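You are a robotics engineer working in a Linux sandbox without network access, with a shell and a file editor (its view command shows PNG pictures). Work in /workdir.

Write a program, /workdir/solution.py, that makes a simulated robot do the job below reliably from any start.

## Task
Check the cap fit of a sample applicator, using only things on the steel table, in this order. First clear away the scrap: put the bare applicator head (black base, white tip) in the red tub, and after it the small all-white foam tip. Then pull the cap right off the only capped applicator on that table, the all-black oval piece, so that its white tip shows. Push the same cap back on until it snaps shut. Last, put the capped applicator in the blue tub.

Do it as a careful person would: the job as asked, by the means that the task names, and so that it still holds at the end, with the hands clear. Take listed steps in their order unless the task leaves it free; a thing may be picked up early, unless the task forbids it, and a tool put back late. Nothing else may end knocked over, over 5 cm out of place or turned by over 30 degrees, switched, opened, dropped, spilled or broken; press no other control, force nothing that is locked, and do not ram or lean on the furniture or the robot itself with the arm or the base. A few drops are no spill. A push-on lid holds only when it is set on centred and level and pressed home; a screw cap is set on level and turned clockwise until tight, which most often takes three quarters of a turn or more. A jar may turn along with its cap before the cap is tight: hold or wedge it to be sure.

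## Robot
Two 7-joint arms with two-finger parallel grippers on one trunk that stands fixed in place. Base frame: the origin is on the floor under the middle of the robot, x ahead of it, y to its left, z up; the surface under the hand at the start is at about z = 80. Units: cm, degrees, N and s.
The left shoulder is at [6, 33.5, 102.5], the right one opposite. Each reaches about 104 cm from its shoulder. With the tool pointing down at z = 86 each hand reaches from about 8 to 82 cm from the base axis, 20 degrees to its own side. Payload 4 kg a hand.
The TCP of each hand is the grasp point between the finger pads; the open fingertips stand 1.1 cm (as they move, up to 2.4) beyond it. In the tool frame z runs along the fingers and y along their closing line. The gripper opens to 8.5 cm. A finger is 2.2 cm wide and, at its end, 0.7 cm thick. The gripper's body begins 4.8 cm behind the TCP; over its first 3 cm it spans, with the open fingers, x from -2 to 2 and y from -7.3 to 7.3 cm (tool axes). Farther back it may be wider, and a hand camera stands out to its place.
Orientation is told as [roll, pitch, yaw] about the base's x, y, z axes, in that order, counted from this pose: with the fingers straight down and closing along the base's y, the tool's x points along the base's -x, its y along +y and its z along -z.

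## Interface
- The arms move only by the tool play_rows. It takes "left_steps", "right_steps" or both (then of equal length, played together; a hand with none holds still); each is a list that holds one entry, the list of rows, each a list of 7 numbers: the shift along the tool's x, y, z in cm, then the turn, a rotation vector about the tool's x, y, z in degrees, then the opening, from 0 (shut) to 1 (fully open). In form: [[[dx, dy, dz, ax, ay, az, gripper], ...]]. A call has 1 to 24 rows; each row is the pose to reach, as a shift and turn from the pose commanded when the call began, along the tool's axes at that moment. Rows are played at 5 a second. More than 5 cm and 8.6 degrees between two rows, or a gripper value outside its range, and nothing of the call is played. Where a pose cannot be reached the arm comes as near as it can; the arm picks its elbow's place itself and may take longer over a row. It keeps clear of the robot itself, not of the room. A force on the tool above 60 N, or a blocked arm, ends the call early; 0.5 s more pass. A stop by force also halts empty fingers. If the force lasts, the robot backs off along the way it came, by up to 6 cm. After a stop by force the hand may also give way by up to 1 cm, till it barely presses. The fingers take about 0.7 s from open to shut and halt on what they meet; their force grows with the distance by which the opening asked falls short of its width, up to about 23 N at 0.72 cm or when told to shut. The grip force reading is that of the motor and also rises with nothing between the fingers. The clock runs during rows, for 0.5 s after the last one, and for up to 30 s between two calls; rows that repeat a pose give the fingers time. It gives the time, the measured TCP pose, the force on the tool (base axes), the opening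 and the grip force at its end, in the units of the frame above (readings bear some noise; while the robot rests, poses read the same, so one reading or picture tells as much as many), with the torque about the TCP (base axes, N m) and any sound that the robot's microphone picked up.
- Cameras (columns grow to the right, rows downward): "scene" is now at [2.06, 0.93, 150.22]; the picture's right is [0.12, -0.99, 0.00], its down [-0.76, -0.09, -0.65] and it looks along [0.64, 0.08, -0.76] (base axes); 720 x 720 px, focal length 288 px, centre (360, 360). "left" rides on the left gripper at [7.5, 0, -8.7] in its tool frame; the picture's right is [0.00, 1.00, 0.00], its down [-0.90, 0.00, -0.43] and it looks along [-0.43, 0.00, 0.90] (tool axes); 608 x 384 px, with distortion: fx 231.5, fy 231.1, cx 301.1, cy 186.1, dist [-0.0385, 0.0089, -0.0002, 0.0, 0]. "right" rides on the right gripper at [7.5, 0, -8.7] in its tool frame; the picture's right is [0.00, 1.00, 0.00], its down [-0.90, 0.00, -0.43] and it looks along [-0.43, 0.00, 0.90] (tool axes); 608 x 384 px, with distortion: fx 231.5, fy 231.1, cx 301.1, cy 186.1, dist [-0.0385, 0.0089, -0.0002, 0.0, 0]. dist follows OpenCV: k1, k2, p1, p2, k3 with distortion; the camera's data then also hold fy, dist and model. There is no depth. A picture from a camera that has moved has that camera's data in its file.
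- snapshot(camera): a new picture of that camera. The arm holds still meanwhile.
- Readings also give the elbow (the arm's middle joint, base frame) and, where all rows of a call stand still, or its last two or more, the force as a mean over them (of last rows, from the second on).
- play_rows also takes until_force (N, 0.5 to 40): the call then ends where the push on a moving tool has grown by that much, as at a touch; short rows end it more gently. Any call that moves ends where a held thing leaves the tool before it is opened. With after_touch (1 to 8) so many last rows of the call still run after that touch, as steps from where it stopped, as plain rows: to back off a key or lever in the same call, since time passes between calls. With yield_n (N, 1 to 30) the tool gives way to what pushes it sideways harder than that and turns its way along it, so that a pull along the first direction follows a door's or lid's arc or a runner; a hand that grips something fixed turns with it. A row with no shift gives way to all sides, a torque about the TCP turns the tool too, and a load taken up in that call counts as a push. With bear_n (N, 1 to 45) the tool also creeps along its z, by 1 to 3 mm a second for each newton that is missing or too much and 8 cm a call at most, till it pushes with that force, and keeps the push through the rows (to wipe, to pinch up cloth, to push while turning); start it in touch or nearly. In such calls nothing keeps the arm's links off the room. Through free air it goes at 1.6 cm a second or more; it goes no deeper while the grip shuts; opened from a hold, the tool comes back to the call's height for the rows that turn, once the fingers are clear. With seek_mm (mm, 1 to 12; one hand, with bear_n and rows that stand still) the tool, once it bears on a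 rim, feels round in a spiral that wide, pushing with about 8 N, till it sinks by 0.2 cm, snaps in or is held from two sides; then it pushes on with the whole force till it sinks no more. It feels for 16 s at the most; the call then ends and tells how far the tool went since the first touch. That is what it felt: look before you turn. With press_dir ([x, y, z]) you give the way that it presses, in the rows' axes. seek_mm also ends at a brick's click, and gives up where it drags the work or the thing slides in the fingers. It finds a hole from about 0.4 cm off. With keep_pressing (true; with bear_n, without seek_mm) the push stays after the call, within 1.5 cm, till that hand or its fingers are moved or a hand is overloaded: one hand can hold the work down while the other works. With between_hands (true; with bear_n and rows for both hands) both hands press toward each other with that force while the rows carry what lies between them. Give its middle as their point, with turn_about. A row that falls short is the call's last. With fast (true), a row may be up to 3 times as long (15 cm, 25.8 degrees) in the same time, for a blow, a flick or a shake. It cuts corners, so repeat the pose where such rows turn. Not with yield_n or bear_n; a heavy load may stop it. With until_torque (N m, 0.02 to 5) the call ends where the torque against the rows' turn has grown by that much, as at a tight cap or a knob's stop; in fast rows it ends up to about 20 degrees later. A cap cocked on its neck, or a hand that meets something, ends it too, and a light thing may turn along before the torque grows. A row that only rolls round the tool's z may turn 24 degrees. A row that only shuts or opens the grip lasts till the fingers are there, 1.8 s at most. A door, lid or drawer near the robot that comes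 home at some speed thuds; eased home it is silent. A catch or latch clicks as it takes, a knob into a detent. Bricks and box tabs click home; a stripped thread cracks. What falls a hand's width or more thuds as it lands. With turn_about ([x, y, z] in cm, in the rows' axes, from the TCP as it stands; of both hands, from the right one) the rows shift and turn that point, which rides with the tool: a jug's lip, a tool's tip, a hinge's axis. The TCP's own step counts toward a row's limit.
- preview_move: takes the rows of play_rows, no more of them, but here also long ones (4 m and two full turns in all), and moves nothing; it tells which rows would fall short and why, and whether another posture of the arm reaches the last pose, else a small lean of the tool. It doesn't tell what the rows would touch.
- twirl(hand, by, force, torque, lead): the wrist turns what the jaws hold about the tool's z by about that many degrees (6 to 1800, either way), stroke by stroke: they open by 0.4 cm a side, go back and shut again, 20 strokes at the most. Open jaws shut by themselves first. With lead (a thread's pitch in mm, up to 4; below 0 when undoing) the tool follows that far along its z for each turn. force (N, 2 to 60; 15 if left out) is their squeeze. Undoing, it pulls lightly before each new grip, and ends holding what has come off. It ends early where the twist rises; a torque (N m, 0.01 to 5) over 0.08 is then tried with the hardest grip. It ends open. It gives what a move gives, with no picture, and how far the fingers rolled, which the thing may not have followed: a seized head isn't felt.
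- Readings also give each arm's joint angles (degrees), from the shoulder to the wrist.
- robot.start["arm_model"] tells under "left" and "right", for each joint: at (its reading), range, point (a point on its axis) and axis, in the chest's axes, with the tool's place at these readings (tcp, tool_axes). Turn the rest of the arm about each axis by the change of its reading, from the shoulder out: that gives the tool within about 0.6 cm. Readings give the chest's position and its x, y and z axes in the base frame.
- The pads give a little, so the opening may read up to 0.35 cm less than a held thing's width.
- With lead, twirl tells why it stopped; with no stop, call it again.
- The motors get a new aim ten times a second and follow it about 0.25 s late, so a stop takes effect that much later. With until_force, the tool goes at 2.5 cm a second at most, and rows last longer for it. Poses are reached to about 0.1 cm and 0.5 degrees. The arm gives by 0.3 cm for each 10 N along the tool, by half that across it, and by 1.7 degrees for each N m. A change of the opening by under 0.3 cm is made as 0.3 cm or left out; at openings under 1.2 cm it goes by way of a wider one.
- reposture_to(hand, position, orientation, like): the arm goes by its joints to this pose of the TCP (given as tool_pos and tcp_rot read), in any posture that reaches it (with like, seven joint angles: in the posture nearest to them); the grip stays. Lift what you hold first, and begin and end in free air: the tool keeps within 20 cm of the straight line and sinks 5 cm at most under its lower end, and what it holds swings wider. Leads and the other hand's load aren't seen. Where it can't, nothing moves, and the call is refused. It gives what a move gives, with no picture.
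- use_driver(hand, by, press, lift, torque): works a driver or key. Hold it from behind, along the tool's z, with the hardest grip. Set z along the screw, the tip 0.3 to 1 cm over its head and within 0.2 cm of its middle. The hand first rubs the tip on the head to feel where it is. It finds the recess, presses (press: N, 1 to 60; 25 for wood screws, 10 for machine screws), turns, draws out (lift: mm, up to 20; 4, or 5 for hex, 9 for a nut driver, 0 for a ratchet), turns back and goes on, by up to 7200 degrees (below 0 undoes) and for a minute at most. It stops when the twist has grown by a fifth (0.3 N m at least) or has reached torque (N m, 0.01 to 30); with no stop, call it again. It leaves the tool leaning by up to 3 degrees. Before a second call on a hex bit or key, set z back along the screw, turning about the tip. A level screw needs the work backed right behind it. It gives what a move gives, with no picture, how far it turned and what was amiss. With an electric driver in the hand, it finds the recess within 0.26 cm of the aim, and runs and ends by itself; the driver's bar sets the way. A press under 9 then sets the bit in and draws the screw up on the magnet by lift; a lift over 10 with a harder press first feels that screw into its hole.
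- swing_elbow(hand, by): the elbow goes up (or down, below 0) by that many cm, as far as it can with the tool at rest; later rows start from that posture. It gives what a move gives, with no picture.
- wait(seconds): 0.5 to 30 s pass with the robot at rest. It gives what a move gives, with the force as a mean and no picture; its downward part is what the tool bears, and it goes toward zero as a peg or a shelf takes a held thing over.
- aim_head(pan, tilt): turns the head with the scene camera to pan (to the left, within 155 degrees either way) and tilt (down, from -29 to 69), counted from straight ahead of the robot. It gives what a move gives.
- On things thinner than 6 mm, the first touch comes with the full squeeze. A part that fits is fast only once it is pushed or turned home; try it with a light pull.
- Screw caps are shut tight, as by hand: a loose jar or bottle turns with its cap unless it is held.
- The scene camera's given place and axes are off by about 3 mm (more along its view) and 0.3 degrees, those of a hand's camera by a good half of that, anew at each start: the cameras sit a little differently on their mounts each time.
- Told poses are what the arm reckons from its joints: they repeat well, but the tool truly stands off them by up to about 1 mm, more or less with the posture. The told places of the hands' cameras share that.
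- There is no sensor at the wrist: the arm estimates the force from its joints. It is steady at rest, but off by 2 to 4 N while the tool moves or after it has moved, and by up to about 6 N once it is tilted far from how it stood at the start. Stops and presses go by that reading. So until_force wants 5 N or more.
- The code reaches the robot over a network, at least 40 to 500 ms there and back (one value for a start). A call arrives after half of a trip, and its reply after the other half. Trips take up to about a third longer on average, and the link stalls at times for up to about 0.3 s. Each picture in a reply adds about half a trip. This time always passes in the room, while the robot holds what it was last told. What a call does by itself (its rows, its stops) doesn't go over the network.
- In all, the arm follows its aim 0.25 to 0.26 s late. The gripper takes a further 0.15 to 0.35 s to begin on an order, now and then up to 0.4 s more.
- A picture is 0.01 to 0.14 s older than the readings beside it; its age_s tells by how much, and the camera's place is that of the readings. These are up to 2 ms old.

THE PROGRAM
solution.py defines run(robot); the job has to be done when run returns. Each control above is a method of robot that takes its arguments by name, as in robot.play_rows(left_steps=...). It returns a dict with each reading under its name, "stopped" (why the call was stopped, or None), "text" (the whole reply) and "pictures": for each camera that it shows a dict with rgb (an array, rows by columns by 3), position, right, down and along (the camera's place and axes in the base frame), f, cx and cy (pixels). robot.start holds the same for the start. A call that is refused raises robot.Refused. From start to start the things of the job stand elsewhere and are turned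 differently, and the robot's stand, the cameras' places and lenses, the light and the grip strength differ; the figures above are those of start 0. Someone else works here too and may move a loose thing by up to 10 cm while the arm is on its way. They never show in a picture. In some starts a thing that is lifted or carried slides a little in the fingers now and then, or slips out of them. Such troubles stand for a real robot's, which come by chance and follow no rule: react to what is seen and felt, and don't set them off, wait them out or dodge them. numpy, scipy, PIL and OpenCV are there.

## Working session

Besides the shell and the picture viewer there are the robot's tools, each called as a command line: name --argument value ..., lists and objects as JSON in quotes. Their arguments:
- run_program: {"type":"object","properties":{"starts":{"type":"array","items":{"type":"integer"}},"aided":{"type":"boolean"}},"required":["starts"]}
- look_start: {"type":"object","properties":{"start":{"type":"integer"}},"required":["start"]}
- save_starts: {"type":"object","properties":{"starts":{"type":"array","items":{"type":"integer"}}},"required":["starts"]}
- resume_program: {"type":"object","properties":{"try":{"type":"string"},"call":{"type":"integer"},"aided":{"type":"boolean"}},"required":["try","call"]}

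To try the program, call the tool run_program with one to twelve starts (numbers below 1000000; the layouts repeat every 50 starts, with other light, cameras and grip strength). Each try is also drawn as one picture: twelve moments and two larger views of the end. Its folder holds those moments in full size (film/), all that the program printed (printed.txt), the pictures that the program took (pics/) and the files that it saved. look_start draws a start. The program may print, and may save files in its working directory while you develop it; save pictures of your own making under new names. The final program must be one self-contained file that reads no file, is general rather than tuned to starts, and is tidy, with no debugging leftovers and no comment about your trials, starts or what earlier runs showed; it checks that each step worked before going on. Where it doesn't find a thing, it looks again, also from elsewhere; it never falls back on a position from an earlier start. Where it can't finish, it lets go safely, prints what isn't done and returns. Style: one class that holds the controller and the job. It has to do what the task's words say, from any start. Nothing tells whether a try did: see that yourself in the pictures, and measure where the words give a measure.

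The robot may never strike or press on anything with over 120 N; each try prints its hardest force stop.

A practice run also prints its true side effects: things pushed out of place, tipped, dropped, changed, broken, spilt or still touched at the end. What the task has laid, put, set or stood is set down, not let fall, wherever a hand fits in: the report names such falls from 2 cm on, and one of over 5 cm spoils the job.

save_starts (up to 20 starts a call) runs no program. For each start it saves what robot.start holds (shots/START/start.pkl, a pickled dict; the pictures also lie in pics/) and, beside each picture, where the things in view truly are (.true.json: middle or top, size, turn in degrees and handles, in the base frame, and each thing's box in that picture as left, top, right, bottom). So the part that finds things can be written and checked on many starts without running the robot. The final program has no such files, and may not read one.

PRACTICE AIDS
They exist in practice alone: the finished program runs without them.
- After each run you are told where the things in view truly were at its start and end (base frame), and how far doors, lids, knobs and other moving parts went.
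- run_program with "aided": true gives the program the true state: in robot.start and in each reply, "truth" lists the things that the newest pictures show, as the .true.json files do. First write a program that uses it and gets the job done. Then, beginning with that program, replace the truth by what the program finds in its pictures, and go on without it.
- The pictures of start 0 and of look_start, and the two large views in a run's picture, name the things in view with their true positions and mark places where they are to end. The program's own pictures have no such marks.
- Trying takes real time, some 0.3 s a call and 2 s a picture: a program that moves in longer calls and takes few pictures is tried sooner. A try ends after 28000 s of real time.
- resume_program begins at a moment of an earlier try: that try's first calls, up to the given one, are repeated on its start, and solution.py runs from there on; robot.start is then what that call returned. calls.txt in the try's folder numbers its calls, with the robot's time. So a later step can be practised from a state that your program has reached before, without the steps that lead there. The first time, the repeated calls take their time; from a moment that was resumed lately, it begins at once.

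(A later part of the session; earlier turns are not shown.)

run_program --starts '[52,53,54,55,57,60,61,62,63,64,65,98]' --aided true

```text
start 52: the program ran to its end; ended at 93 s after 64 calls; force stops 0; side effects: heap piece/cap is still touched; picture: runs/011_start52/film.png
truly, at the start (base frame, cm): applicator head middle [67.0, 4.8, 80.7], turned 0.0 degrees; reject tub middle [91.3, 4.6, 82.5], turned 21.0 degrees; spare white tip middle [73.0, -2.0, 80.6], turned 0.0 degrees; capped applicator middle [67.0, -15.2, 80.9], turned 0.0 degrees; sample tub middle [72.4, -31.1, 82.5], turned -27.0 degrees; black cap middle [67.0, -15.9, 80.9], turned 0.0 degrees
truly, at the end (base frame, cm): applicator head middle [88.2, 5.9, 81.1], turned -112.0 degrees; reject tub middle [91.3, 4.6, 82.5], turned 21.0 degrees; spare white tip middle [93.5, 6.2, 81.0], turned -43.0 degrees; capped applicator middle [56.2, -6.6, 81.2], turned 22.0 degrees; sample tub middle [72.4, -31.1, 82.5], turned -27.0 degrees; black cap middle [73.2, -2.3, 84.2], turned 16.0 degrees; spray bottle middle [99.6, -13.0, 93.5], turned -90.0 degrees; inspection lamp middle [91.7, 27.0, 102.8], turned -90.0 degrees; inspection lamp switch middle [98.9, 22.3, 82.2], slid to -0.0 (shut 0.0, open 0.2); inspection lamp cord middle [110.1, 6.7, 82.8]; inspection lamp plug middle [113.8, 0.0, 97.0], turned -90.0 degrees
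truly, parts that move: inspection lamp switch slides from 0 (shut) to 2 (open) mm: -0 at the start, -0 to -0 on the way, -0 at the end
   pick cost 2.2 r head 3.1 [20, -90]
   put cost 14.3 [50, -150]
   pick cost 6.8 r foam 2.1 [20, -90]
   put cost 22.1 [50, -150]
   pick cost 0.6 r capped 3.1 [0, -90]
   work cost 12.7
  STOP 92.8 stopped in row 1 (left hand): the held thing left the tool; the commanded pose is now the measured one
TROUBLE the body slipped out of the left hand

start 53: the program ran to its end; ended at 149 s after 83 calls; force stops 0; side effects: none; picture: runs/011_start53/film.png
truly, at the start (base frame, cm): applicator head middle [62.0, 9.8, 80.7], turned 0.0 degrees; reject tub middle [84.1, 14.8, 82.5], turned -18.0 degrees; spare white tip middle [68.0, 3.0, 80.6], turned 0.0 degrees; capped applicator middle [62.0, -10.2, 80.9], turned 0.0 degrees; sample tub middle [61.9, -23.8, 82.5], turned -138.0 degrees; black cap middle [62.0, -10.9, 80.9], turned 0.0 degrees
truly, at the end (base frame, cm): applicator head middle [85.5, 16.3, 81.1], turned -15.0 degrees; reject tub middle [84.1, 14.8, 82.5], turned -18.0 degrees; spare white tip middle [90.0, 16.1, 81.0], turned -42.0 degrees; capped applicator middle [62.1, -24.1, 81.3], turned -135.0 degrees; sample tub middle [61.9, -23.8, 82.5], turned -138.0 degrees; empty tray middle [70.6, -58.0, 80.7], turned -90.0 degrees; black cap middle [61.6, -23.6, 81.3], turned -135.0 degrees
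truly, parts that move: spray bottle trigger turns from 0 (shut) to 20 (open) degrees: -0 at the start, -0 to -0 on the way, -0 at the end; inspection lamp switch slides from 0 (shut) to 2 (open) mm: -0 at the start, -0 to -0 on the way, -0 at the end
   pick cost 2.1 r head 3.1 [10, -90]
   put cost 12.0 [50, -120]
   pick cost 5.8 r foam 2.1 [10, -90]
   put cost 18.2 [50, -150]
   pick cost 1.3 r capped 3.1 [0, -90]
   work cost 11.9
   put cost 3.4 [0, 135]

start 54: the program ran to its end; ended at 125 s after 83 calls; force stops 0; side effects: none; picture: runs/011_start54/film.png
truly, at the start (base frame, cm): applicator head middle [62.0, 9.8, 80.7], turned 0.0 degrees; reject tub middle [82.6, 14.6, 82.5], turned -89.0 degrees; spare white tip middle [68.0, 3.0, 80.6], turned 0.0 degrees; capped applicator middle [62.0, -10.2, 80.9], turned 0.0 degrees; sample tub middle [78.3, -8.3, 82.5], turned -114.0 degrees; black cap middle [62.0, -10.9, 80.9], turned 0.0 degrees
truly, at the end (base frame, cm): applicator head middle [83.9, 15.9, 81.1], turned -86.0 degrees; reject tub middle [82.6, 14.6, 82.5], turned -89.0 degrees; spare white tip middle [84.5, 12.6, 81.0], turned -68.0 degrees; capped applicator middle [79.1, -8.6, 81.3], turned -104.0 degrees; sample tub middle [78.3, -8.3, 82.5], turned -114.0 degrees; empty tray middle [70.6, -58.0, 80.7], turned -90.0 degrees
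truly, parts that move: spray bottle trigger turns from 0 (shut) to 20 (open) degrees: -0 at the start, -0 to -0 on the way, -0 at the end; inspection lamp switch slides from 0 (shut) to 2 (open) mm: -0 at the start, -0 to -0 on the way, -0 at the end
   pick cost 2.1 r head 3.1 [10, -90]
   put cost 7.8 [50, -165]
   pick cost 4.9 r foam 2.1 [10, -90]
   put cost 15.6 [50, 180]
   pick cost 1.7 r capped 3.1 [0, -90]
   work cost 13.3
   put cost 4.7 [20, 165]

start 55: the program ran to its end; ended at 150 s after 82 calls; force stops 0; side effects: none; picture: runs/011_start55/film.png
truly, at the start (base frame, cm): applicator head middle [62.0, 4.8, 80.7], turned 0.0 degrees; reject tub middle [80.3, -10.7, 82.5], turned -100.0 degrees; spare white tip middle [68.0, -2.0, 80.6], turned 0.0 degrees; capped applicator middle [62.0, -15.2, 80.9], turned 0.0 degrees; sample tub middle [66.9, -29.4, 82.5], turned 172.0 degrees; black cap middle [62.0, -15.9, 80.9], turned 0.0 degrees
truly, at the end (base frame, cm): applicator head middle [79.4, -11.9, 81.1], turned -105.0 degrees; reject tub middle [80.3, -10.7, 82.5], turned -100.0 degrees; spare white tip middle [81.9, -7.8, 81.0], turned -76.0 degrees; capped applicator middle [67.0, -29.2, 81.3], turned -15.0 degrees; sample tub middle [66.9, -29.4, 82.5], turned 172.0 degrees; black cap middle [66.8, -29.9, 81.3], turned -15.0 degrees; empty tray middle [70.6, -63.0, 80.7], turned -90.0 degrees
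truly, parts that move: spray bottle trigger turns from 0 (shut) to 20 (open) degrees: -0 at the start, -0 to -0 on the way, -0 at the end; inspection lamp switch slides from 0 (shut) to 2 (open) mm: -0 at the start, -0 to -0 on the way, -0 at the end
   pick cost 4.7 r head 3.1 [40, -90]
   put cost 5.7 [30, 165]
   pick cost 5.0 r foam 2.1 [20, -90]
   put cost 5.0 [30, -165]
   pick cost 0.5 r capped 3.1 [0, -90]
   work cost 15.6
   put cost 4.0 [0, -105]

start 57: the program ran to its end; ended at 131 s after 80 calls; force stops 0; side effects: none; picture: runs/011_start57/film.png
truly, at the start (base frame, cm): applicator head middle [54.3, -33.3, 80.7], turned -45.0 degrees; reject tub middle [66.5, -49.6, 82.5], turned 65.0 degrees; spare white tip middle [53.7, -42.4, 80.6], turned -45.0 degrees; capped applicator middle [40.2, -47.5, 80.9], turned -45.0 degrees; sample tub middle [34.2, -62.0, 82.5], turned 162.0 degrees; black cap middle [39.7, -48.0, 80.9], turned -45.0 degrees; spray bottle trigger middle [67.4, -66.4, 102.5], turned to -0.0 degrees (shut 0.0, open 20.0); spray bottle middle [64.8, -69.0, 93.5], turned -135.0 degrees
truly, at the end (base frame, cm): applicator head middle [67.8, -48.9, 81.1], turned -91.0 degrees; reject tub middle [66.5, -49.6, 82.5], turned 65.0 degrees; spare white tip middle [67.2, -54.1, 81.0], turned -130.0 degrees; capped applicator middle [34.2, -61.6, 81.3], turned -15.0 degrees; sample tub middle [34.2, -62.0, 82.5], turned 162.0 degrees; black cap middle [34.0, -62.3, 81.3], turned -15.0 degrees; empty tray middle [12.5, -87.4, 80.7], turned -135.0 degrees; spray bottle trigger middle [67.4, -66.4, 102.5], turned to -0.0 degrees (shut 0.0, open 20.0); ink pad middle [48.1, -90.5, 80.8], turned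 -45.0 degrees; spray bottle middle [64.8, -69.0, 93.5], turned -135.0 degrees
truly, parts that move: spray bottle trigger turns from 0 (shut) to 20 (open) degrees: -0 at the start, -0 to -0 on the way, -0 at the end; inspection lamp switch slides from 0 (shut) to 2 (open) mm: -0 at the start, -0 to -0 on the way, -0 at the end
   pick cost 2.2 r head 3.1 [20, -135]
   put cost 5.4 [30, 165]
   pick cost 0.4 r foam 2.1 [0, -135]
   put cost 5.1 [30, 135]
   pick cost 0.6 r capped 3.1 [0, -135]
   work cost 6.7
   put cost 4.7 [0, -105]

start 60: the program ran to its end; ended at 129 s after 81 calls; force stops 0; side effects: none; picture: runs/011_start60/film.png
truly, at the start (base frame, cm): applicator head middle [62.0, 9.8, 80.7], turned 0.0 degrees; reject tub middle [81.2, 5.1, 82.5], turned -158.0 degrees; spare white tip middle [68.0, 3.0, 80.6], turned 0.0 degrees; capped applicator middle [62.0, -10.2, 80.9], turned 0.0 degrees; sample tub middle [78.3, -17.5, 82.5], turned 172.0 degrees; black cap middle [62.0, -10.9, 80.9], turned 0.0 degrees
truly, at the end (base frame, cm): applicator head middle [78.9, 3.8, 81.1], turned -80.0 degrees; reject tub middle [81.2, 5.1, 82.5], turned -158.0 degrees; spare white tip middle [83.5, 5.0, 81.0], turned -90.0 degrees; capped applicator middle [78.6, -16.3, 81.3], turned -30.0 degrees; sample tub middle [78.3, -17.5, 82.5], turned 172.0 degrees; empty tray middle [70.6, -58.0, 80.7], turned -90.0 degrees
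truly, parts that move: spray bottle trigger turns from 0 (shut) to 20 (open) degrees: -0 at the start, -0 to -0 on the way, -0 at the end; inspection lamp switch slides from 0 (shut) to 2 (open) mm: -0 at the start, -0 to -0 on the way, -0 at the end
   pick cost 2.2 r head 3.1 [20, -90]
   put cost 12.1 [30, -165]
   pick cost 9.4 r foam 2.1 [30, -90]
   put cost 9.6 [40, 180]
   pick cost 0.6 r capped 3.1 [0, -90]
   work cost 14.8
   put cost 11.7 [10, -120]

start 61: the program ran to its end; ended at 124 s after 81 calls; force stops 0; side effects: none; picture: runs/011_start61/film.png
truly, at the start (base frame, cm): applicator head middle [54.3, -33.3, 80.7], turned -45.0 degrees; reject tub middle [68.5, -43.5, 82.5], turned -132.0 degrees; spare white tip middle [53.7, -42.4, 80.6], turned -45.0 degrees; capped applicator middle [40.2, -47.5, 80.9], turned -45.0 degrees; sample tub middle [49.7, -58.2, 82.5], turned 136.0 degrees; black cap middle [39.7, -48.0, 80.9], turned -45.0 degrees; spray bottle trigger middle [67.4, -66.4, 102.5], turned to -0.0 degrees (shut 0.0, open 20.0); spray bottle middle [64.8, -69.0, 93.5], turned -135.0 degrees
truly, at the end (base frame, cm): reject tub middle [68.5, -43.5, 82.5], turned -132.0 degrees; capped applicator middle [49.4, -58.5, 81.3], turned 135.0 degrees; sample tub middle [49.7, -58.2, 82.5], turned 136.0 degrees; black cap middle [49.9, -58.0, 81.3], turned 135.0 degrees; empty tray middle [12.5, -87.4, 80.7], turned -135.0 degrees; spray bottle middle [64.8, -69.0, 93.5], turned -135.0 degrees; ink pad middle [48.1, -90.5, 80.8], turned -45.0 degrees
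truly, parts that move: spray bottle trigger turns from 0 (shut) to 20 (open) degrees: -0 at the start, -0 to -0 on the way, -0 at the end; inspection lamp switch slides from 0 (shut) to 2 (open) mm: -0 at the start, -0 to -0 on the way, -0 at the end
   pick cost 0.2 r head 3.1 [0, 45]
   put cost 5.5 [0, 135]
   pick cost 1.5 r foam 2.1 [0, -135]
   put cost 6.6 [20, -150]
   pick cost 2.7 r capped 3.1 [0, -135]
   work cost 7.5
   put cost 3.6 [0, 45]

start 62: the program ran to its end; ended at 141 s after 81 calls; force stops 0; side effects: none; picture: runs/011_start62/film.png
truly, at the start (base frame, cm): applicator head middle [57.0, 14.8, 80.7], turned 0.0 degrees; reject tub middle [81.8, 19.8, 82.5], turned -9.0 degrees; spare white tip middle [63.0, 8.0, 80.6], turned 0.0 degrees; capped applicator middle [57.0, -5.2, 80.9], turned 0.0 degrees; sample tub middle [60.4, -19.7, 82.5], turned 20.0 degrees; black cap middle [57.0, -5.9, 80.9], turned 0.0 degrees
truly, at the end (base frame, cm): applicator head middle [81.4, 21.0, 81.1], turned -54.0 degrees; reject tub middle [81.8, 19.8, 82.5], turned -9.0 degrees; spare white tip middle [86.4, 21.5, 81.0], turned -35.0 degrees; capped applicator middle [60.1, -19.5, 81.3], turned 15.0 degrees; sample tub middle [60.4, -19.7, 82.5], turned 19.0 degrees; empty tray middle [65.6, -53.0, 80.7], turned -90.0 degrees; black cap middle [60.3, -20.2, 81.3], turned 15.0 degrees
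truly, parts that move: spray bottle trigger turns from 0 (shut) to 20 (open) degrees: -0 at the start, -0 to -0 on the way, -0 at the end; inspection lamp switch slides from 0 (shut) to 2 (open) mm: -0 at the start, -0 to -0 on the way, -0 at the end
   pick cost 1.3 r head 3.1 [10, -90]
   put cost 13.7 [40, -135]
   pick cost 3.0 r foam 2.1 [10, -90]
   put cost 18.3 [50, -150]
   pick cost 0.6 r capped 3.1 [0, -90]
   work cost 11.9
   put cost 3.6 [0, -75]

start 63: the program ran to its end; ended at 162 s after 82 calls; force stops 0; side effects: none; picture: runs/011_start63/film.png
truly, at the start (base frame, cm): applicator head middle [67.0, 9.8, 80.7], turned 0.0 degrees; reject tub middle [92.4, 8.1, 82.5], turned 11.0 degrees; spare white tip middle [73.0, 3.0, 80.6], turned 0.0 degrees; capped applicator middle [67.0, -10.2, 80.9], turned 0.0 degrees; sample tub middle [85.5, -12.5, 82.5], turned 32.0 degrees; black cap middle [67.0, -10.9, 80.9], turned 0.0 degrees
truly, at the end (base frame, cm): reject tub middle [92.4, 8.1, 82.5], turned 11.0 degrees; capped applicator middle [86.5, -13.6, 81.3], turned -97.0 degrees; sample tub middle [85.5, -12.5, 82.5], turned 32.0 degrees
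truly, parts that move: spray bottle trigger turns from 0 (shut) to 20 (open) degrees: -0 at the start, -0 to -0 on the way, -0 at the end; inspection lamp switch slides from 0 (shut) to 2 (open) mm: -0 at the start, -0 to -0 on the way, -0 at the end
   pick cost 3.4 r head 3.1 [30, -90]
   put cost 17.6 [50, -165]
   pick cost 10.5 r foam 2.1 [30, -90]
   put cost 24.6 [50, -165]
   pick cost 0.7 r capped 3.1 [0, -90]
   work cost 15.7
   NO SNAP
   put cost 15.6 [20, 180]

start 64: the program ran to its end; ended at 145 s after 80 calls; force stops 0; side effects: none; picture: runs/011_start64/film.png
truly, at the start (base frame, cm): applicator head middle [54.3, -33.4, 80.7], turned -45.0 degrees; reject tub middle [60.0, -54.2, 82.5], turned 113.0 degrees; spare white tip middle [53.7, -42.4, 80.6], turned -45.0 degrees; capped applicator middle [40.2, -47.5, 80.9], turned -45.0 degrees; sample tub middle [38.9, -66.6, 82.5], turned 143.0 degrees; black cap middle [39.7, -48.0, 80.9], turned -45.0 degrees; spray bottle trigger middle [67.4, -66.4, 102.5], turned to -0.0 degrees (shut 0.0, open 20.0); spray bottle middle [64.8, -69.0, 93.5], turned -135.0 degrees
truly, at the end (base frame, cm): applicator head middle [58.7, -53.6, 81.1], turned -60.0 degrees; reject tub middle [60.0, -54.2, 82.5], turned 113.0 degrees; capped applicator middle [39.0, -66.4, 81.3], turned -30.0 degrees; sample tub middle [38.9, -66.6, 82.5], turned 143.0 degrees; black cap middle [38.6, -67.0, 81.3], turned -30.0 degrees; empty tray middle [12.4, -87.4, 80.7], turned -135.0 degrees; ink pad middle [48.1, -90.5, 80.8], turned -45.0 degrees; spray bottle trigger middle [67.4, -66.4, 102.5], turned to -0.0 degrees (shut 0.0, open 20.0)
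truly, parts that move: spray bottle trigger turns from 0 (shut) to 20 (open) degrees: -0 at the start, -0 to -0 on the way, -0 at the end; inspection lamp switch slides from 0 (shut) to 2 (open) mm: -0 at the start, -0 to -0 on the way, -0 at the end
   pick cost 4.6 r head 3.1 [40, -135]
   put cost 5.5 [30, -150]
   pick cost 7.6 r foam 2.1 [0, -135]
   put cost 4.7 [30, 180]
   pick cost 0.4 r capped 3.1 [0, -135]
   work cost 5.1
   put cost 4.6 [0, -120]

start 65: the program ran to its end; ended at 149 s after 83 calls; force stops 0; side effects: none; picture: runs/011_start65/film.png
truly, at the start (base frame, cm): applicator head middle [57.9, -36.9, 80.7], turned -45.0 degrees; reject tub middle [73.3, -52.3, 82.5], turned -62.0 degrees; spare white tip middle [57.3, -46.0, 80.6], turned -45.0 degrees; capped applicator middle [43.7, -51.1, 80.9], turned -45.0 degrees; sample tub middle [48.0, -68.8, 82.5], turned -52.0 degrees; black cap middle [43.2, -51.6, 80.9], turned -45.0 degrees; spray bottle trigger middle [70.9, -70.0, 102.5], turned to -0.0 degrees (shut 0.0, open 20.0); spray bottle middle [68.3, -72.5, 93.5], turned -135.0 degrees; inspection lamp plug middle [87.5, -73.4, 97.0], turned -135.0 degrees; ink pad middle [51.6, -94.1, 80.8], turned -45.0 degrees
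truly, at the end (base frame, cm): applicator head middle [73.8, -50.9, 81.1], turned 120.0 degrees; reject tub middle [73.3, -52.3, 82.5], turned -62.0 degrees; capped applicator middle [48.3, -68.4, 81.3], turned -56.0 degrees; sample tub middle [48.0, -68.8, 82.5], turned -52.0 degrees; black cap middle [47.6, -69.3, 81.3], turned -45.0 degrees; empty tray middle [16.0, -90.9, 80.7], turned -135.0 degrees
truly, parts that move: spray bottle trigger turns from 0 (shut) to 20 (open) degrees: -0 at the start, -0 to -0 on the way, -0 at the end; inspection lamp switch slides from 0 (shut) to 2 (open) mm: -0 at the start, -0 to -0 on the way, -0 at the end
   pick cost 2.0 r head 3.1 [0, 45]
   put cost 6.4 [20, -150]
   pick cost 0.2 r foam 2.1 [0, -135]
   put cost 7.4 [40, 165]
   pick cost 0.5 r capped 3.1 [0, -135]
   work cost 5.4
   NO SNAP
   put cost 3.9 [0, -135]

start 98: the program ran to its end; ended at 130 s after 82 calls; force stops 0; side effects: none; picture: runs/011_start98/film.png
truly, at the start (base frame, cm): applicator head middle [67.0, 4.8, 80.7], turned 0.0 degrees; reject tub middle [91.7, 10.6, 82.5], turned -6.0 degrees; spare white tip middle [73.0, -2.0, 80.6], turned 0.0 degrees; capped applicator middle [67.0, -15.2, 80.9], turned 0.0 degrees; sample tub middle [79.5, -27.4, 82.5], turned -62.0 degrees; black cap middle [67.0, -15.9, 80.9], turned 0.0 degrees
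truly, at the end (base frame, cm): applicator head middle [91.3, 10.5, 82.6], turned -77.0 degrees; reject tub middle [91.7, 10.6, 82.5], turned -6.0 degrees; capped applicator middle [79.5, -27.3, 81.3], turned -60.0 degrees; sample tub middle [79.5, -27.4, 82.5], turned -62.0 degrees
truly, parts that move: spray bottle trigger turns from 0 (shut) to 20 (open) degrees: -0 at the start, -0 to -0 on the way, -0 at the end; inspection lamp switch slides from 0 (shut) to 2 (open) mm: -0 at the start, -0 to -0 on the way, -0 at the end
   pick cost 2.4 r head 3.1 [20, -90]
   put cost 15.9 [50, -165]
   pick cost 7.1 r foam 2.1 [30, -90]
   put cost 39.9 [50, -150]
  STOP 50.3 stopped in row 5 (right hand): the force on the tool changed by as much as was asked; the commanded pose now lies on the row's line, as far along as the tool got
   pick cost 0.7 r capped 3.1 [0, -90]
   work cost 12.1
   put cost 5.5 [10, -150]
```

```bash
cd /workdir && f(){ sed 's/ q .* ez [0-9.]*//' | cut -c1-330; }; for s in 52 63 65; do echo "== $s"; grep -A30 "closed capped" runs/011_start$s/trace.txt | grep -v look | f | head -24; done; echo == 98;  grep -A24 "closed head" runs/011_start98/trace.txt | grep -v look | f
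```

```text
== 52
65.7 r [66.96, -16.37, 90.57] [-0.3, 0.2, -89.9] w 3.08 g 41.5 F [1.2, 0.5, -0.8]  [capped  in r [1.2, 0.0, 1.5] y0.0 t90] [black c in r [0.5, 0.0, 1.5] y0.0 t90]  
69.9 r [73.27, -3.59, 89.81] [33.0, 39.7, -52.3] w 3.08 g 41.5 F [1.8, -1.8, -0.3]  [capped  in r [1.1, 0.0, 1.5] y16.0 t130] [black c in r [0.4, -0.0, 1.4] y16.0 t130]  
71.3 r [73.22, -3.66, 84.82] [33.5, 40.0, -51.5] w 3.08 g 41.7 F [1.7, -2.8, 1.4]  [capped  in r [1.1, -0.0, 1.4] y16.0 t130] [black c in r [0.4, 0.0, 1.4] y16.0 t130]  
76.1 l [41.0, 41.96, 93.49] [0.1, -0.3, 178.0] w 3.56 g 0.0 F [1.3, -0.3, -0.6]  [capped  in r [1.2, -0.0, 1.4] y16.0 t130] [black c in r [0.4, 0.0, 1.4] y16.0 t130]  
80.8 l [40.98, 41.94, 93.51] [-0.1, 0.1, -16.3] w 3.56 g 0.1 F [1.1, 0.2, 0.0]  [capped  in r [1.2, -0.0, 1.4] y16.0 t130] [black c in r [0.4, 0.0, 1.4] y16.0 t130]  
84.0 l [65.26, 7.91, 94.84] [-44.6, -24.5, 14.6] w 3.56 g 0.1 F [-0.6, -1.4, -0.4]  [capped  in r [1.1, -0.0, 1.4] y16.0 t130] [black c in r [0.4, 0.0, 1.4] y16.0 t130]  
85.6 l [69.7, 2.37, 89.16] [-45.5, -25.3, 15.2] w 3.56 g 0.0 F [0.5, -0.8, -0.1]  [capped  in r [1.2, -0.0, 1.4] y16.0 t130] [black c in r [0.4, 0.0, 1.4] y16.0 t130]  
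87.3 l [70.88, 0.6, 87.23] [-44.9, -25.1, 15.0] w 3.56 g 0.0 F [1.5, -0.3, 0.0]  [capped  in r [1.2, -0.0, 1.4] y16.0 t130] [black c in r [0.4, 0.0, 1.4] y16.0 t130]  
88.5 l [70.94, 0.61, 87.25] [-44.8, -25.1, 15.0] w 1.84 g 42.3 F [1.5, -0.7, -0.1]  [capped  in r [1.2, -0.0, 1.4] y16.0 t130] [black c in r [0.4, 0.0, 1.5] y16.0 t130]  
90.1 l [70.24, 1.51, 88.25] [-44.9, -25.1, 15.1] w 1.84 g 42.1 F [1.7, -1.5, -1.4]  [capped  in l [0.0, -0.1, 4.0] y16.0 t130] [capped  in r [2.7, 0.0, 1.4] y16.0 t130] [black c in r [0.4, 0.0, 1.4] y16.0 t130] pop 
91.8 l [68.05, 4.22, 91.16] [-44.8, -25.1, 15.0] w 1.84 g 41.8 F [1.0, -1.4, -0.7]  [capped  in l [0.2, -0.1, 4.4] y14.0 t130] [black c in r [0.4, 0.0, 1.4] y16.0 t130]  
92.8 l [68.11, 4.05, 90.98] [-44.8, -25.0, 15.0] w 0.0 g 33.4 F [0.9, -1.2, -0.4]  [black c in r [0.4, 0.0, 1.4] y16.0 t130]  stopped in row 1 (left hand): the held thing left the tool; the commanded pose is now the measured one
== 63
87.0 r [66.98, -11.29, 90.48] [-0.4, 0.0, -89.7] w 3.08 g 27.5 F [-0.3, -2.4, -2.0]  [capped  in r [1.1, 0.0, 1.4] y0.0 t90] [black c in r [0.3, 0.0, 1.4] y0.0 t90]  
91.3 r [69.32, 5.47, 90.08] [33.3, 39.7, -66.9] w 3.08 g 27.9 F [0.2, 1.0, -3.2]  [capped  in r [1.0, -0.0, 1.4] y1.0 t130] [black c in r [0.4, -0.0, 1.4] y1.0 t130]  
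93.1 r [69.21, 5.62, 84.91] [33.3, 39.7, -66.9] w 3.08 g 28.5 F [-0.6, 0.3, -0.3]  [capped  in r [1.1, 0.0, 1.4] y1.0 t130] [black c in r [0.3, -0.0, 1.4] y1.0 t130]  
98.9 l [40.04, 45.56, 93.55] [0.0, 0.1, 178.8] w 3.49 g 0.2 F [0.2, 2.0, 0.9]  [capped  in r [1.1, -0.0, 1.4] y1.0 t130] [black c in r [0.3, -0.0, 1.4] y1.0 t130]  
103.9 l [42.11, 43.33, 93.7] [-3.3, -1.7, -20.6] w 3.49 g 0.2 F [-0.1, 0.9, 1.4]  [capped  in r [1.0, -0.0, 1.4] y1.0 t130] [black c in r [0.3, -0.0, 1.4] y1.0 t130]  
107.0 l [64.73, 18.87, 94.89] [-44.9, -24.9, 0.3] w 3.49 g 0.1 F [-1.1, 0.0, 2.2]  [capped  in r [1.0, -0.0, 1.4] y1.0 t130] [black c in r [0.3, -0.0, 1.4] y1.0 t130]  
109.0 l [67.25, 12.19, 89.23] [-44.8, -25.4, -0.3] w 3.49 g 0.0 F [-0.8, 0.6, 2.6]  [capped  in r [1.0, -0.0, 1.4] y1.0 t130] [black c in r [0.3, -0.0, 1.4] y1.0 t130]  
111.8 l [68.08, 10.11, 87.24] [-44.9, -24.9, -0.2] w 3.49 g 0.0 F [0.0, 0.1, 2.1]  [capped  in r [1.0, -0.0, 1.4] y1.0 t130] [black c in r [0.3, -0.0, 1.4] y1.0 t130]  
113.6 l [68.08, 10.18, 87.29] [-44.8, -24.9, 0.4] w 1.83 g 27.5 F [0.6, 1.5, 1.9]  [capped  in r [1.0, -0.0, 1.4] y1.0 t130] [black c in r [0.3, -0.0, 1.4] y1.0 t130]  
115.7 l [67.62, 11.21, 88.28] [-45.2, -25.0, 0.1] w 1.83 g 27.8 F [-0.6, 0.3, 3.1]  [capped  in l [0.0, -0.0, 4.1] y1.0 t130] [capped  in r [2.5, 0.0, 1.3] y1.0 t130] [black c in r [0.3, -0.0, 1.4] y1.0 t130] pop 
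117.7 l [66.18, 14.4, 91.05] [-44.7, -24.9, 0.4] w 1.83 g 27.6 F [0.3, -0.2, 1.5]  [capped  in l [0.0, 0.0, 4.0] y1.0 t130] [black c in r [0.3, -0.0, 1.4] y1.0 t130]  
122.4 l [68.03, 10.3, 87.49] [-44.7, -24.9, 0.4] w 1.83 g 28.2 F [-1.9, 1.9, 0.4]  [capped  in l [0.0, -0.0, 4.0] y1.0 t130] [capped  in r [1.3, 0.0, 1.4] y1.0 t130] [black c in l [0.1, 0.0, 5.0] y1.0 t130] [black c in r [0.3, -0.0, 1.5] y1.0 t130]  
124.6 l [68.34, 9.84, 87.1] [-44.8, -24.9, 0.4] w 1.83 g 27.9 F [-2.9, 4.3, 5.5]  [capped  in l [0.1, -0.0, 4.0] y1.0 t130] [capped  in r [1.1, -0.0, 1.4] y1.0 t130] [black c in l [0.0, -0.0, 4.9] y1.0 t130] [black c in r [0.3, 0.0, 1.4] y1.0 t130]  
126.3 l [68.53, 9.54, 86.87] [-44.8, -25.0, 0.4] w 1.83 g 27.8 F [-7.4, 6.9, 7.8]  [capped  in l [0.0, -0.0, 4.0] y1.0 t130] [capped  in r [1.2, 0.0, 1.4] y1.0 t130] [black c in l [0.0, 0.0, 4.9] y0.0 t130] [black c in r [0.3, 0.0, 1.5] y0.0 t130]  
127.6 l [68.68, 9.35, 86.67] [-44.9, -25.0, 0.4] w 1.83 g 27.4 F [-7.3, 7.8, 10.1]  [capped  in l [-0.0, -0.0, 4.0] y1.0 t130] [capped  in r [1.1, 0.1, 1.4] y1.0 t130] [black c in l [0.0, -0.1, 4.8] y0.0 t129] [black c in r [0.3, 0.0, 1.4] y0.0 t129]  
129.0 l [68.77, 9.23, 86.55] [-44.9, -25.1, 0.4] w 1.83 g 27.6 F [-8.7, 8.6, 12.1]  [capped  in l [-0.0, -0.0, 4.0] y1.0 t130] [capped  in r [1.2, 0.1, 1.5] y1.0 t130] [black c in l [0.0, -0.1, 4.8] y0.0 t129] [black c in r [0.4, 0.0, 1.4] y0.0 t129]  
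130.4 l [68.84, 9.09, 86.48] [-44.9, -25.1, 0.4] w 1.83 g 27.8 F [-9.8, 9.4, 12.2]  [capped  in l [0.1, -0.1, 4.0] y1.0 t130] [capped  in r [1.1, 0.0, 1.4] y1.0 t130] [black c in l [0.1, -0.1, 4.8] y0.0 t129] [black c in r [0.3, -0.0, 1.4] y0.0 t129]  
131.9 l [68.85, 8.48, 85.74] [-44.9, -24.6, 0.4] w 3.51 g 0.0 F [-0.8, -0.4, 1.6]  [capped  in r [1.0, 0.0, 1.4] y1.0 t130] [black c in r [0.3, 0.0, 1.4] y1.0 t130] snap 
134.0 l [67.16, 12.29, 89.29] [-44.8, -25.3, 0.6] w 3.51 g 0.1 F [0.8, -0.3, 2.1]  [capped  in r [1.0, 0.0, 1.4] y1.0 t130] [black c in r [0.3, -0.0, 1.4] y1.0 t130]  
136.7 l [64.47, 18.58, 95.02] [-44.8, -24.8, 0.3] w 3.51 g 0.0 F [-1.3, -1.7, 3.1]  [capped  in r [1.0, 0.0, 1.4] y1.0 t130] [black c in r [0.3, -0.0, 1.4] y1.0 t130]  
139.8 l [39.97, 45.52, 107.11] [-0.4, -0.1, 0.0] w 3.51 g 0.0 F [0.3, -0.7, 0.0]  [capped  in r [1.0, 0.0, 1.4] y1.0 t130] [black c in r [0.3, -0.0, 1.4] y1.0 t130]  
141.2 r [69.24, 5.51, 89.94] [33.1, 39.7, -66.7] w 3.08 g 28.3 F [-1.9, 1.9, -2.1]  [capped  in r [1.1, -0.0, 1.4] y1.0 t130] [black c in r [0.3, -0.1, 1.4] y1.0 t130]  
147.7 r [81.67, -13.8, 90.55] [0.0, 20.0, 179.8] w 3.08 g 27.9 F [-2.2, 0.4, -0.6]  [capped  in r [1.0, -0.0, 1.4] y-90.0 t110] [black c in r [0.4, -0.0, 1.5] y-90.0 t110]  
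== 65
84.0 r [42.93, -51.87, 90.58] [0.0, 0.1, -134.8] w 3.08 g 27.7 F [-1.0, 0.6, -0.1]  [capped  in r [1.1, 0.0, 1.5] y-44.0 t90] [black c in r [0.4, 0.0, 1.5] y-44.0 t90]  
89.3 r [51.64, -44.95, 90.25] [29.9, 37.0, -55.5] w 3.08 g 27.8 F [-0.4, 0.8, -2.2]  [capped  in r [1.2, 0.0, 1.5] y15.0 t127] [black c in r [0.4, -0.0, 1.5] y15.0 t127]  
90.3 r [52.4, -44.42, 89.89] [32.4, 40.3, -53.5] w 3.08 g 27.5 F [-0.3, 0.6, -2.3]  [capped  in r [1.1, 0.0, 1.5] y14.0 t130] [black c in r [0.4, 0.0, 1.5] y14.0 t130]  
91.8 r [52.33, -44.25, 85.03] [32.8, 40.4, -53.2] w 3.08 g 27.8 F [1.1, 2.9, -1.7]  [capped  in r [1.1, 0.0, 1.5] y14.0 t130] [black c in r [0.4, -0.0, 1.6] y14.0 t130]  
96.5 l [44.5, -32.82, 95.04] [-45.2, -24.8, 14.9] w 3.47 g 0.1 F [0.1, 1.6, -0.2]  [capped  in r [1.1, 0.0, 1.5] y14.0 t130] [black c in r [0.4, -0.0, 1.6] y14.0 t130]  
99.0 l [48.55, -38.32, 89.35] [-44.9, -25.4, 15.2] w 3.47 g 0.1 F [-0.7, 1.4, -0.2]  [capped  in r [1.1, 0.0, 1.5] y14.0 t130] [black c in r [0.4, -0.0, 1.6] y14.0 t130]  
101.2 l [50.15, -40.03, 87.28] [-45.1, -25.0, 14.8] w 3.47 g 0.1 F [-0.8, 0.5, 0.4]  [capped  in r [1.1, 0.0, 1.5] y14.0 t130] [black c in r [0.4, -0.0, 1.6] y14.0 t130]  
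102.6 l [50.14, -40.04, 87.3] [-45.1, -25.0, 14.8] w 1.84 g 27.4 F [-0.7, 0.5, 0.1]  [capped  in r [1.1, 0.0, 1.5] y14.0 t130] [black c in r [0.4, -0.0, 1.6] y14.0 t130]  
105.0 l [49.44, -39.16, 88.17] [-45.2, -24.9, 14.8] w 1.84 g 27.9 F [0.1, -0.7, -1.1]  [capped  in l [-0.0, 0.0, 3.9] y14.0 t130] [capped  in r [2.6, -0.0, 1.6] y14.0 t130] [black c in r [0.4, -0.0, 1.6] y14.0 t130] pop 
106.8 l [47.29, -36.39, 91.11] [-45.1, -25.0, 14.8] w 1.84 g 27.7 F [-0.6, 1.4, -1.1]  [capped  in l [0.0, 0.1, 3.9] y14.0 t130] [black c in r [0.4, 0.0, 1.6] y14.0 t130]  
110.5 l [49.88, -39.76, 87.88] [-45.2, -24.9, 14.7] w 1.84 g 27.4 F [-4.2, 6.6, 3.2]  [capped  in l [0.4, -0.0, 4.3] y11.0 t132] [capped  in r [1.9, -0.3, 1.5] y11.0 t132] [black c in l [0.1, 0.0, 5.8] y14.0 t130] [black c in r [0.4, 0.0, 1.6] y14.0 t130]  
112.3 l [50.48, -40.23, 87.51] [-45.3, -25.1, 14.9] w 1.84 g 28.0 F [-5.5, 9.8, 6.8]  [capped  in l [0.6, 0.0, 4.2] y5.0 t136] [capped  in r [1.6, -0.1, 1.5] y5.0 t136] [black c in l [0.5, 0.0, 5.4] y14.0 t129] [black c in r [0.4, 0.0, 1.5] y14.0 t129]  
113.8 l [50.65, -40.58, 87.36] [-45.3, -25.2, 14.8] w 1.84 g 27.5 F [-8.6, 13.8, 10.7]  [capped  in l [0.7, 0.1, 4.1] y5.0 t136] [capped  in r [1.6, -0.2, 1.6] y5.0 t136] [black c in l [0.5, 0.0, 5.3] y14.0 t129] [black c in r [0.4, 0.0, 1.6] y14.0 t129]  
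115.1 l [50.8, -40.81, 87.14] [-45.4, -25.1, 14.8] w 1.84 g 27.4 F [-9.5, 14.9, 12.0]  [capped  in l [0.7, 0.0, 3.8] y4.0 t136] [capped  in r [1.6, -0.2, 1.6] y4.0 t136] [black c in l [0.5, -0.0, 5.0] y13.0 t129] [black c in r [0.4, 0.0, 1.5] y13.0 t129]  
116.3 l [50.91, -41.01, 87.03] [-45.4, -25.1, 14.8] w 1.84 g 28.1 F [-10.1, 16.1, 13.0]  [capped  in l [0.7, 0.1, 3.8] y4.0 t137] [capped  in r [1.5, -0.2, 1.6] y4.0 t137] [black c in l [0.5, 0.0, 4.9] y13.0 t129] [black c in r [0.3, 0.0, 1.6] y13.0 t129]  
117.4 l [51.01, -41.17, 86.9] [-45.4, -25.0, 14.9] w 1.84 g 28.2 F [-10.8, 16.3, 12.5]  [capped  in l [0.7, 0.0, 3.8] y5.0 t137] [capped  in r [1.2, -0.2, 1.5] y5.0 t137] [black c in l [0.5, -0.0, 4.9] y14.0 t130] [black c in r [0.1, 0.0, 1.5] y14.0 t130]  
118.8 l [51.28, -41.5, 85.77] [-45.1, -25.1, 14.8] w 3.53 g 0.0 F [-0.8, 0.4, -1.3]  [capped  in r [1.2, -0.2, 1.5] y6.0 t138] [black c in r [0.0, 0.0, 1.5] y14.0 t132]  
120.8 l [48.76, -38.21, 89.22] [-45.2, -25.1, 14.8] w 3.53 g 0.0 F [0.4, 0.6, -1.7]  [capped  in r [1.2, -0.2, 1.5] y6.0 t138] [black c in r [0.0, 0.0, 1.5] y14.0 t132]  
122.8 l [44.49, -32.7, 94.98] [-44.8, -24.8, 14.8] w 3.53 g 0.0 F [-0.3, -0.6, -0.7]  [capped  in r [1.2, -0.2, 1.5] y6.0 t137] [black c in r [0.0, 0.0, 1.5] y14.0 t132]  
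127.0 l [42.07, 29.61, 106.83] [-0.3, 0.3, 45.1] w 3.53 g 0.1 F [0.1, -0.8, -1.1]  [capped  in r [1.2, -0.2, 1.5] y6.0 t137] [black c in r [0.0, -0.0, 1.5] y14.0 t132]  
128.1 r [52.36, -44.28, 89.95] [32.8, 40.1, -53.0] w 3.08 g 28.2 F [0.3, 1.9, -1.1]  [capped  in r [1.2, -0.2, 1.5] y7.0 t137] [black c in r [0.0, -0.0, 1.5] y15.0 t131]  
135.4 r [43.54, -51.39, 93.5] [-0.2, 0.3, -134.8] w 3.08 g 27.8 F [-1.4, -0.3, -2.0]  [capped  in r [1.2, -0.2, 1.5] y-56.0 t92] [black c in r [0.1, -0.0, 1.5] y-45.0 t92]  
137.9 r [47.53, -69.34, 90.45] [-0.1, 0.2, -135.0] w 3.08 g 27.8 F [-0.6, -0.8, -1.6]  [capped  in r [1.3, -0.2, 1.5] y-56.0 t92] [black c in r [0.1, 0.0, 1.5] y-45.0 t91]  
== 98
20.8 r [67.0, 2.99, 90.54] [-0.1, 20.1, -90.0] w 3.14 g 20.5 F [0.9, 0.8, -1.6]  [applica in r [-1.7, 0.0, 1.4] y1.0 t99]  
24.6 r [83.38, 9.51, 90.55] [0.0, 50.1, -164.7] w 3.14 g 21.2 F [0.9, -0.6, 1.8]  [applica in r [-1.7, 0.0, 1.5] y-73.0 t129]  
26.1 r [88.65, 10.92, 91.35] [0.1, 50.0, -165.1] w 3.14 g 20.9 F [-0.2, 0.7, 0.9]  [applica in r [-1.7, 0.0, 1.5] y-74.0 t129]  
28.9 r [88.63, 10.9, 85.93] [0.1, 50.0, -165.1] w 3.14 g 21.1 F [1.4, -0.2, 1.8]  [applica in r [-1.7, 0.0, 1.5] y-74.0 t129]  
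30.1 r [88.65, 10.91, 86.02] [0.1, 50.0, -165.1] w 4.0 g 0.1 F [0.6, -0.9, 2.2]   
31.7 r [83.54, 9.55, 90.49] [0.1, 50.1, -165.1] w 4.0 g 0.1 F [1.5, 0.8, 1.5]   
35.9 r [72.93, -6.61, 90.5] [0.0, 30.1, -89.7] w 3.58 g 0.0 F [0.5, 0.7, -0.6]   
37.3 r [73.14, -3.57, 85.49] [-0.1, 29.6, -90.3] w 3.58 g 0.1 F [-0.1, -0.6, 0.9]   
39.4 r [72.92, -2.03, 82.72] [-0.2, 30.1, -90.3] w 3.58 g 0.1 F [1.4, 0.5, 1.6]   
41.1 r [72.93, -2.05, 82.74] [-0.2, 30.1, -90.3] w 1.66 g 8.9 F [1.3, 0.3, 1.5]   
43.0 r [72.9, -6.56, 90.52] [-0.2, 30.1, -90.3] w 1.63 g 8.6 F [1.1, 0.6, -1.0]  [spare w in r [-1.0, 0.0, 1.9] y5.0 t97]  
46.3 r [83.33, 7.99, 90.54] [-0.1, 50.2, -150.0] w 1.63 g 8.4 F [0.4, -0.5, 0.5]  [spare w in r [-1.1, -0.0, 1.9] y-55.0 t117]  
47.9 r [90.23, 11.87, 89.3] [-0.1, 50.1, -149.9] w 1.63 g 9.4 F [0.7, -0.6, 2.3]  [spare w in r [-1.1, 0.1, 1.9] y-55.0 t117]  
50.3 r [90.25, 11.9, 86.66] [0.4, 50.2, -149.6] w 1.63 g 8.8 F [1.8, -0.2, 3.2]  [applica in r [-2.8, 1.5, 2.9] y-77.0 t0] [spare w in r [-1.0, 0.0, 2.0] y-55.0 t117]  stopped in row 5 (right hand): the force on the tool changed by as much as was asked; the commanded pose now lies on the row's line, as far along as the tool got
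51.5 r [90.25, 11.82, 86.72] [0.0, 49.8, -149.9] w 2.88 g 0.0 F [0.9, 0.5, 1.4]   
53.5 r [86.36, 9.75, 90.66] [0.0, 49.8, -149.9] w 2.88 g 0.2 F [0.3, -0.4, 0.1]   
```

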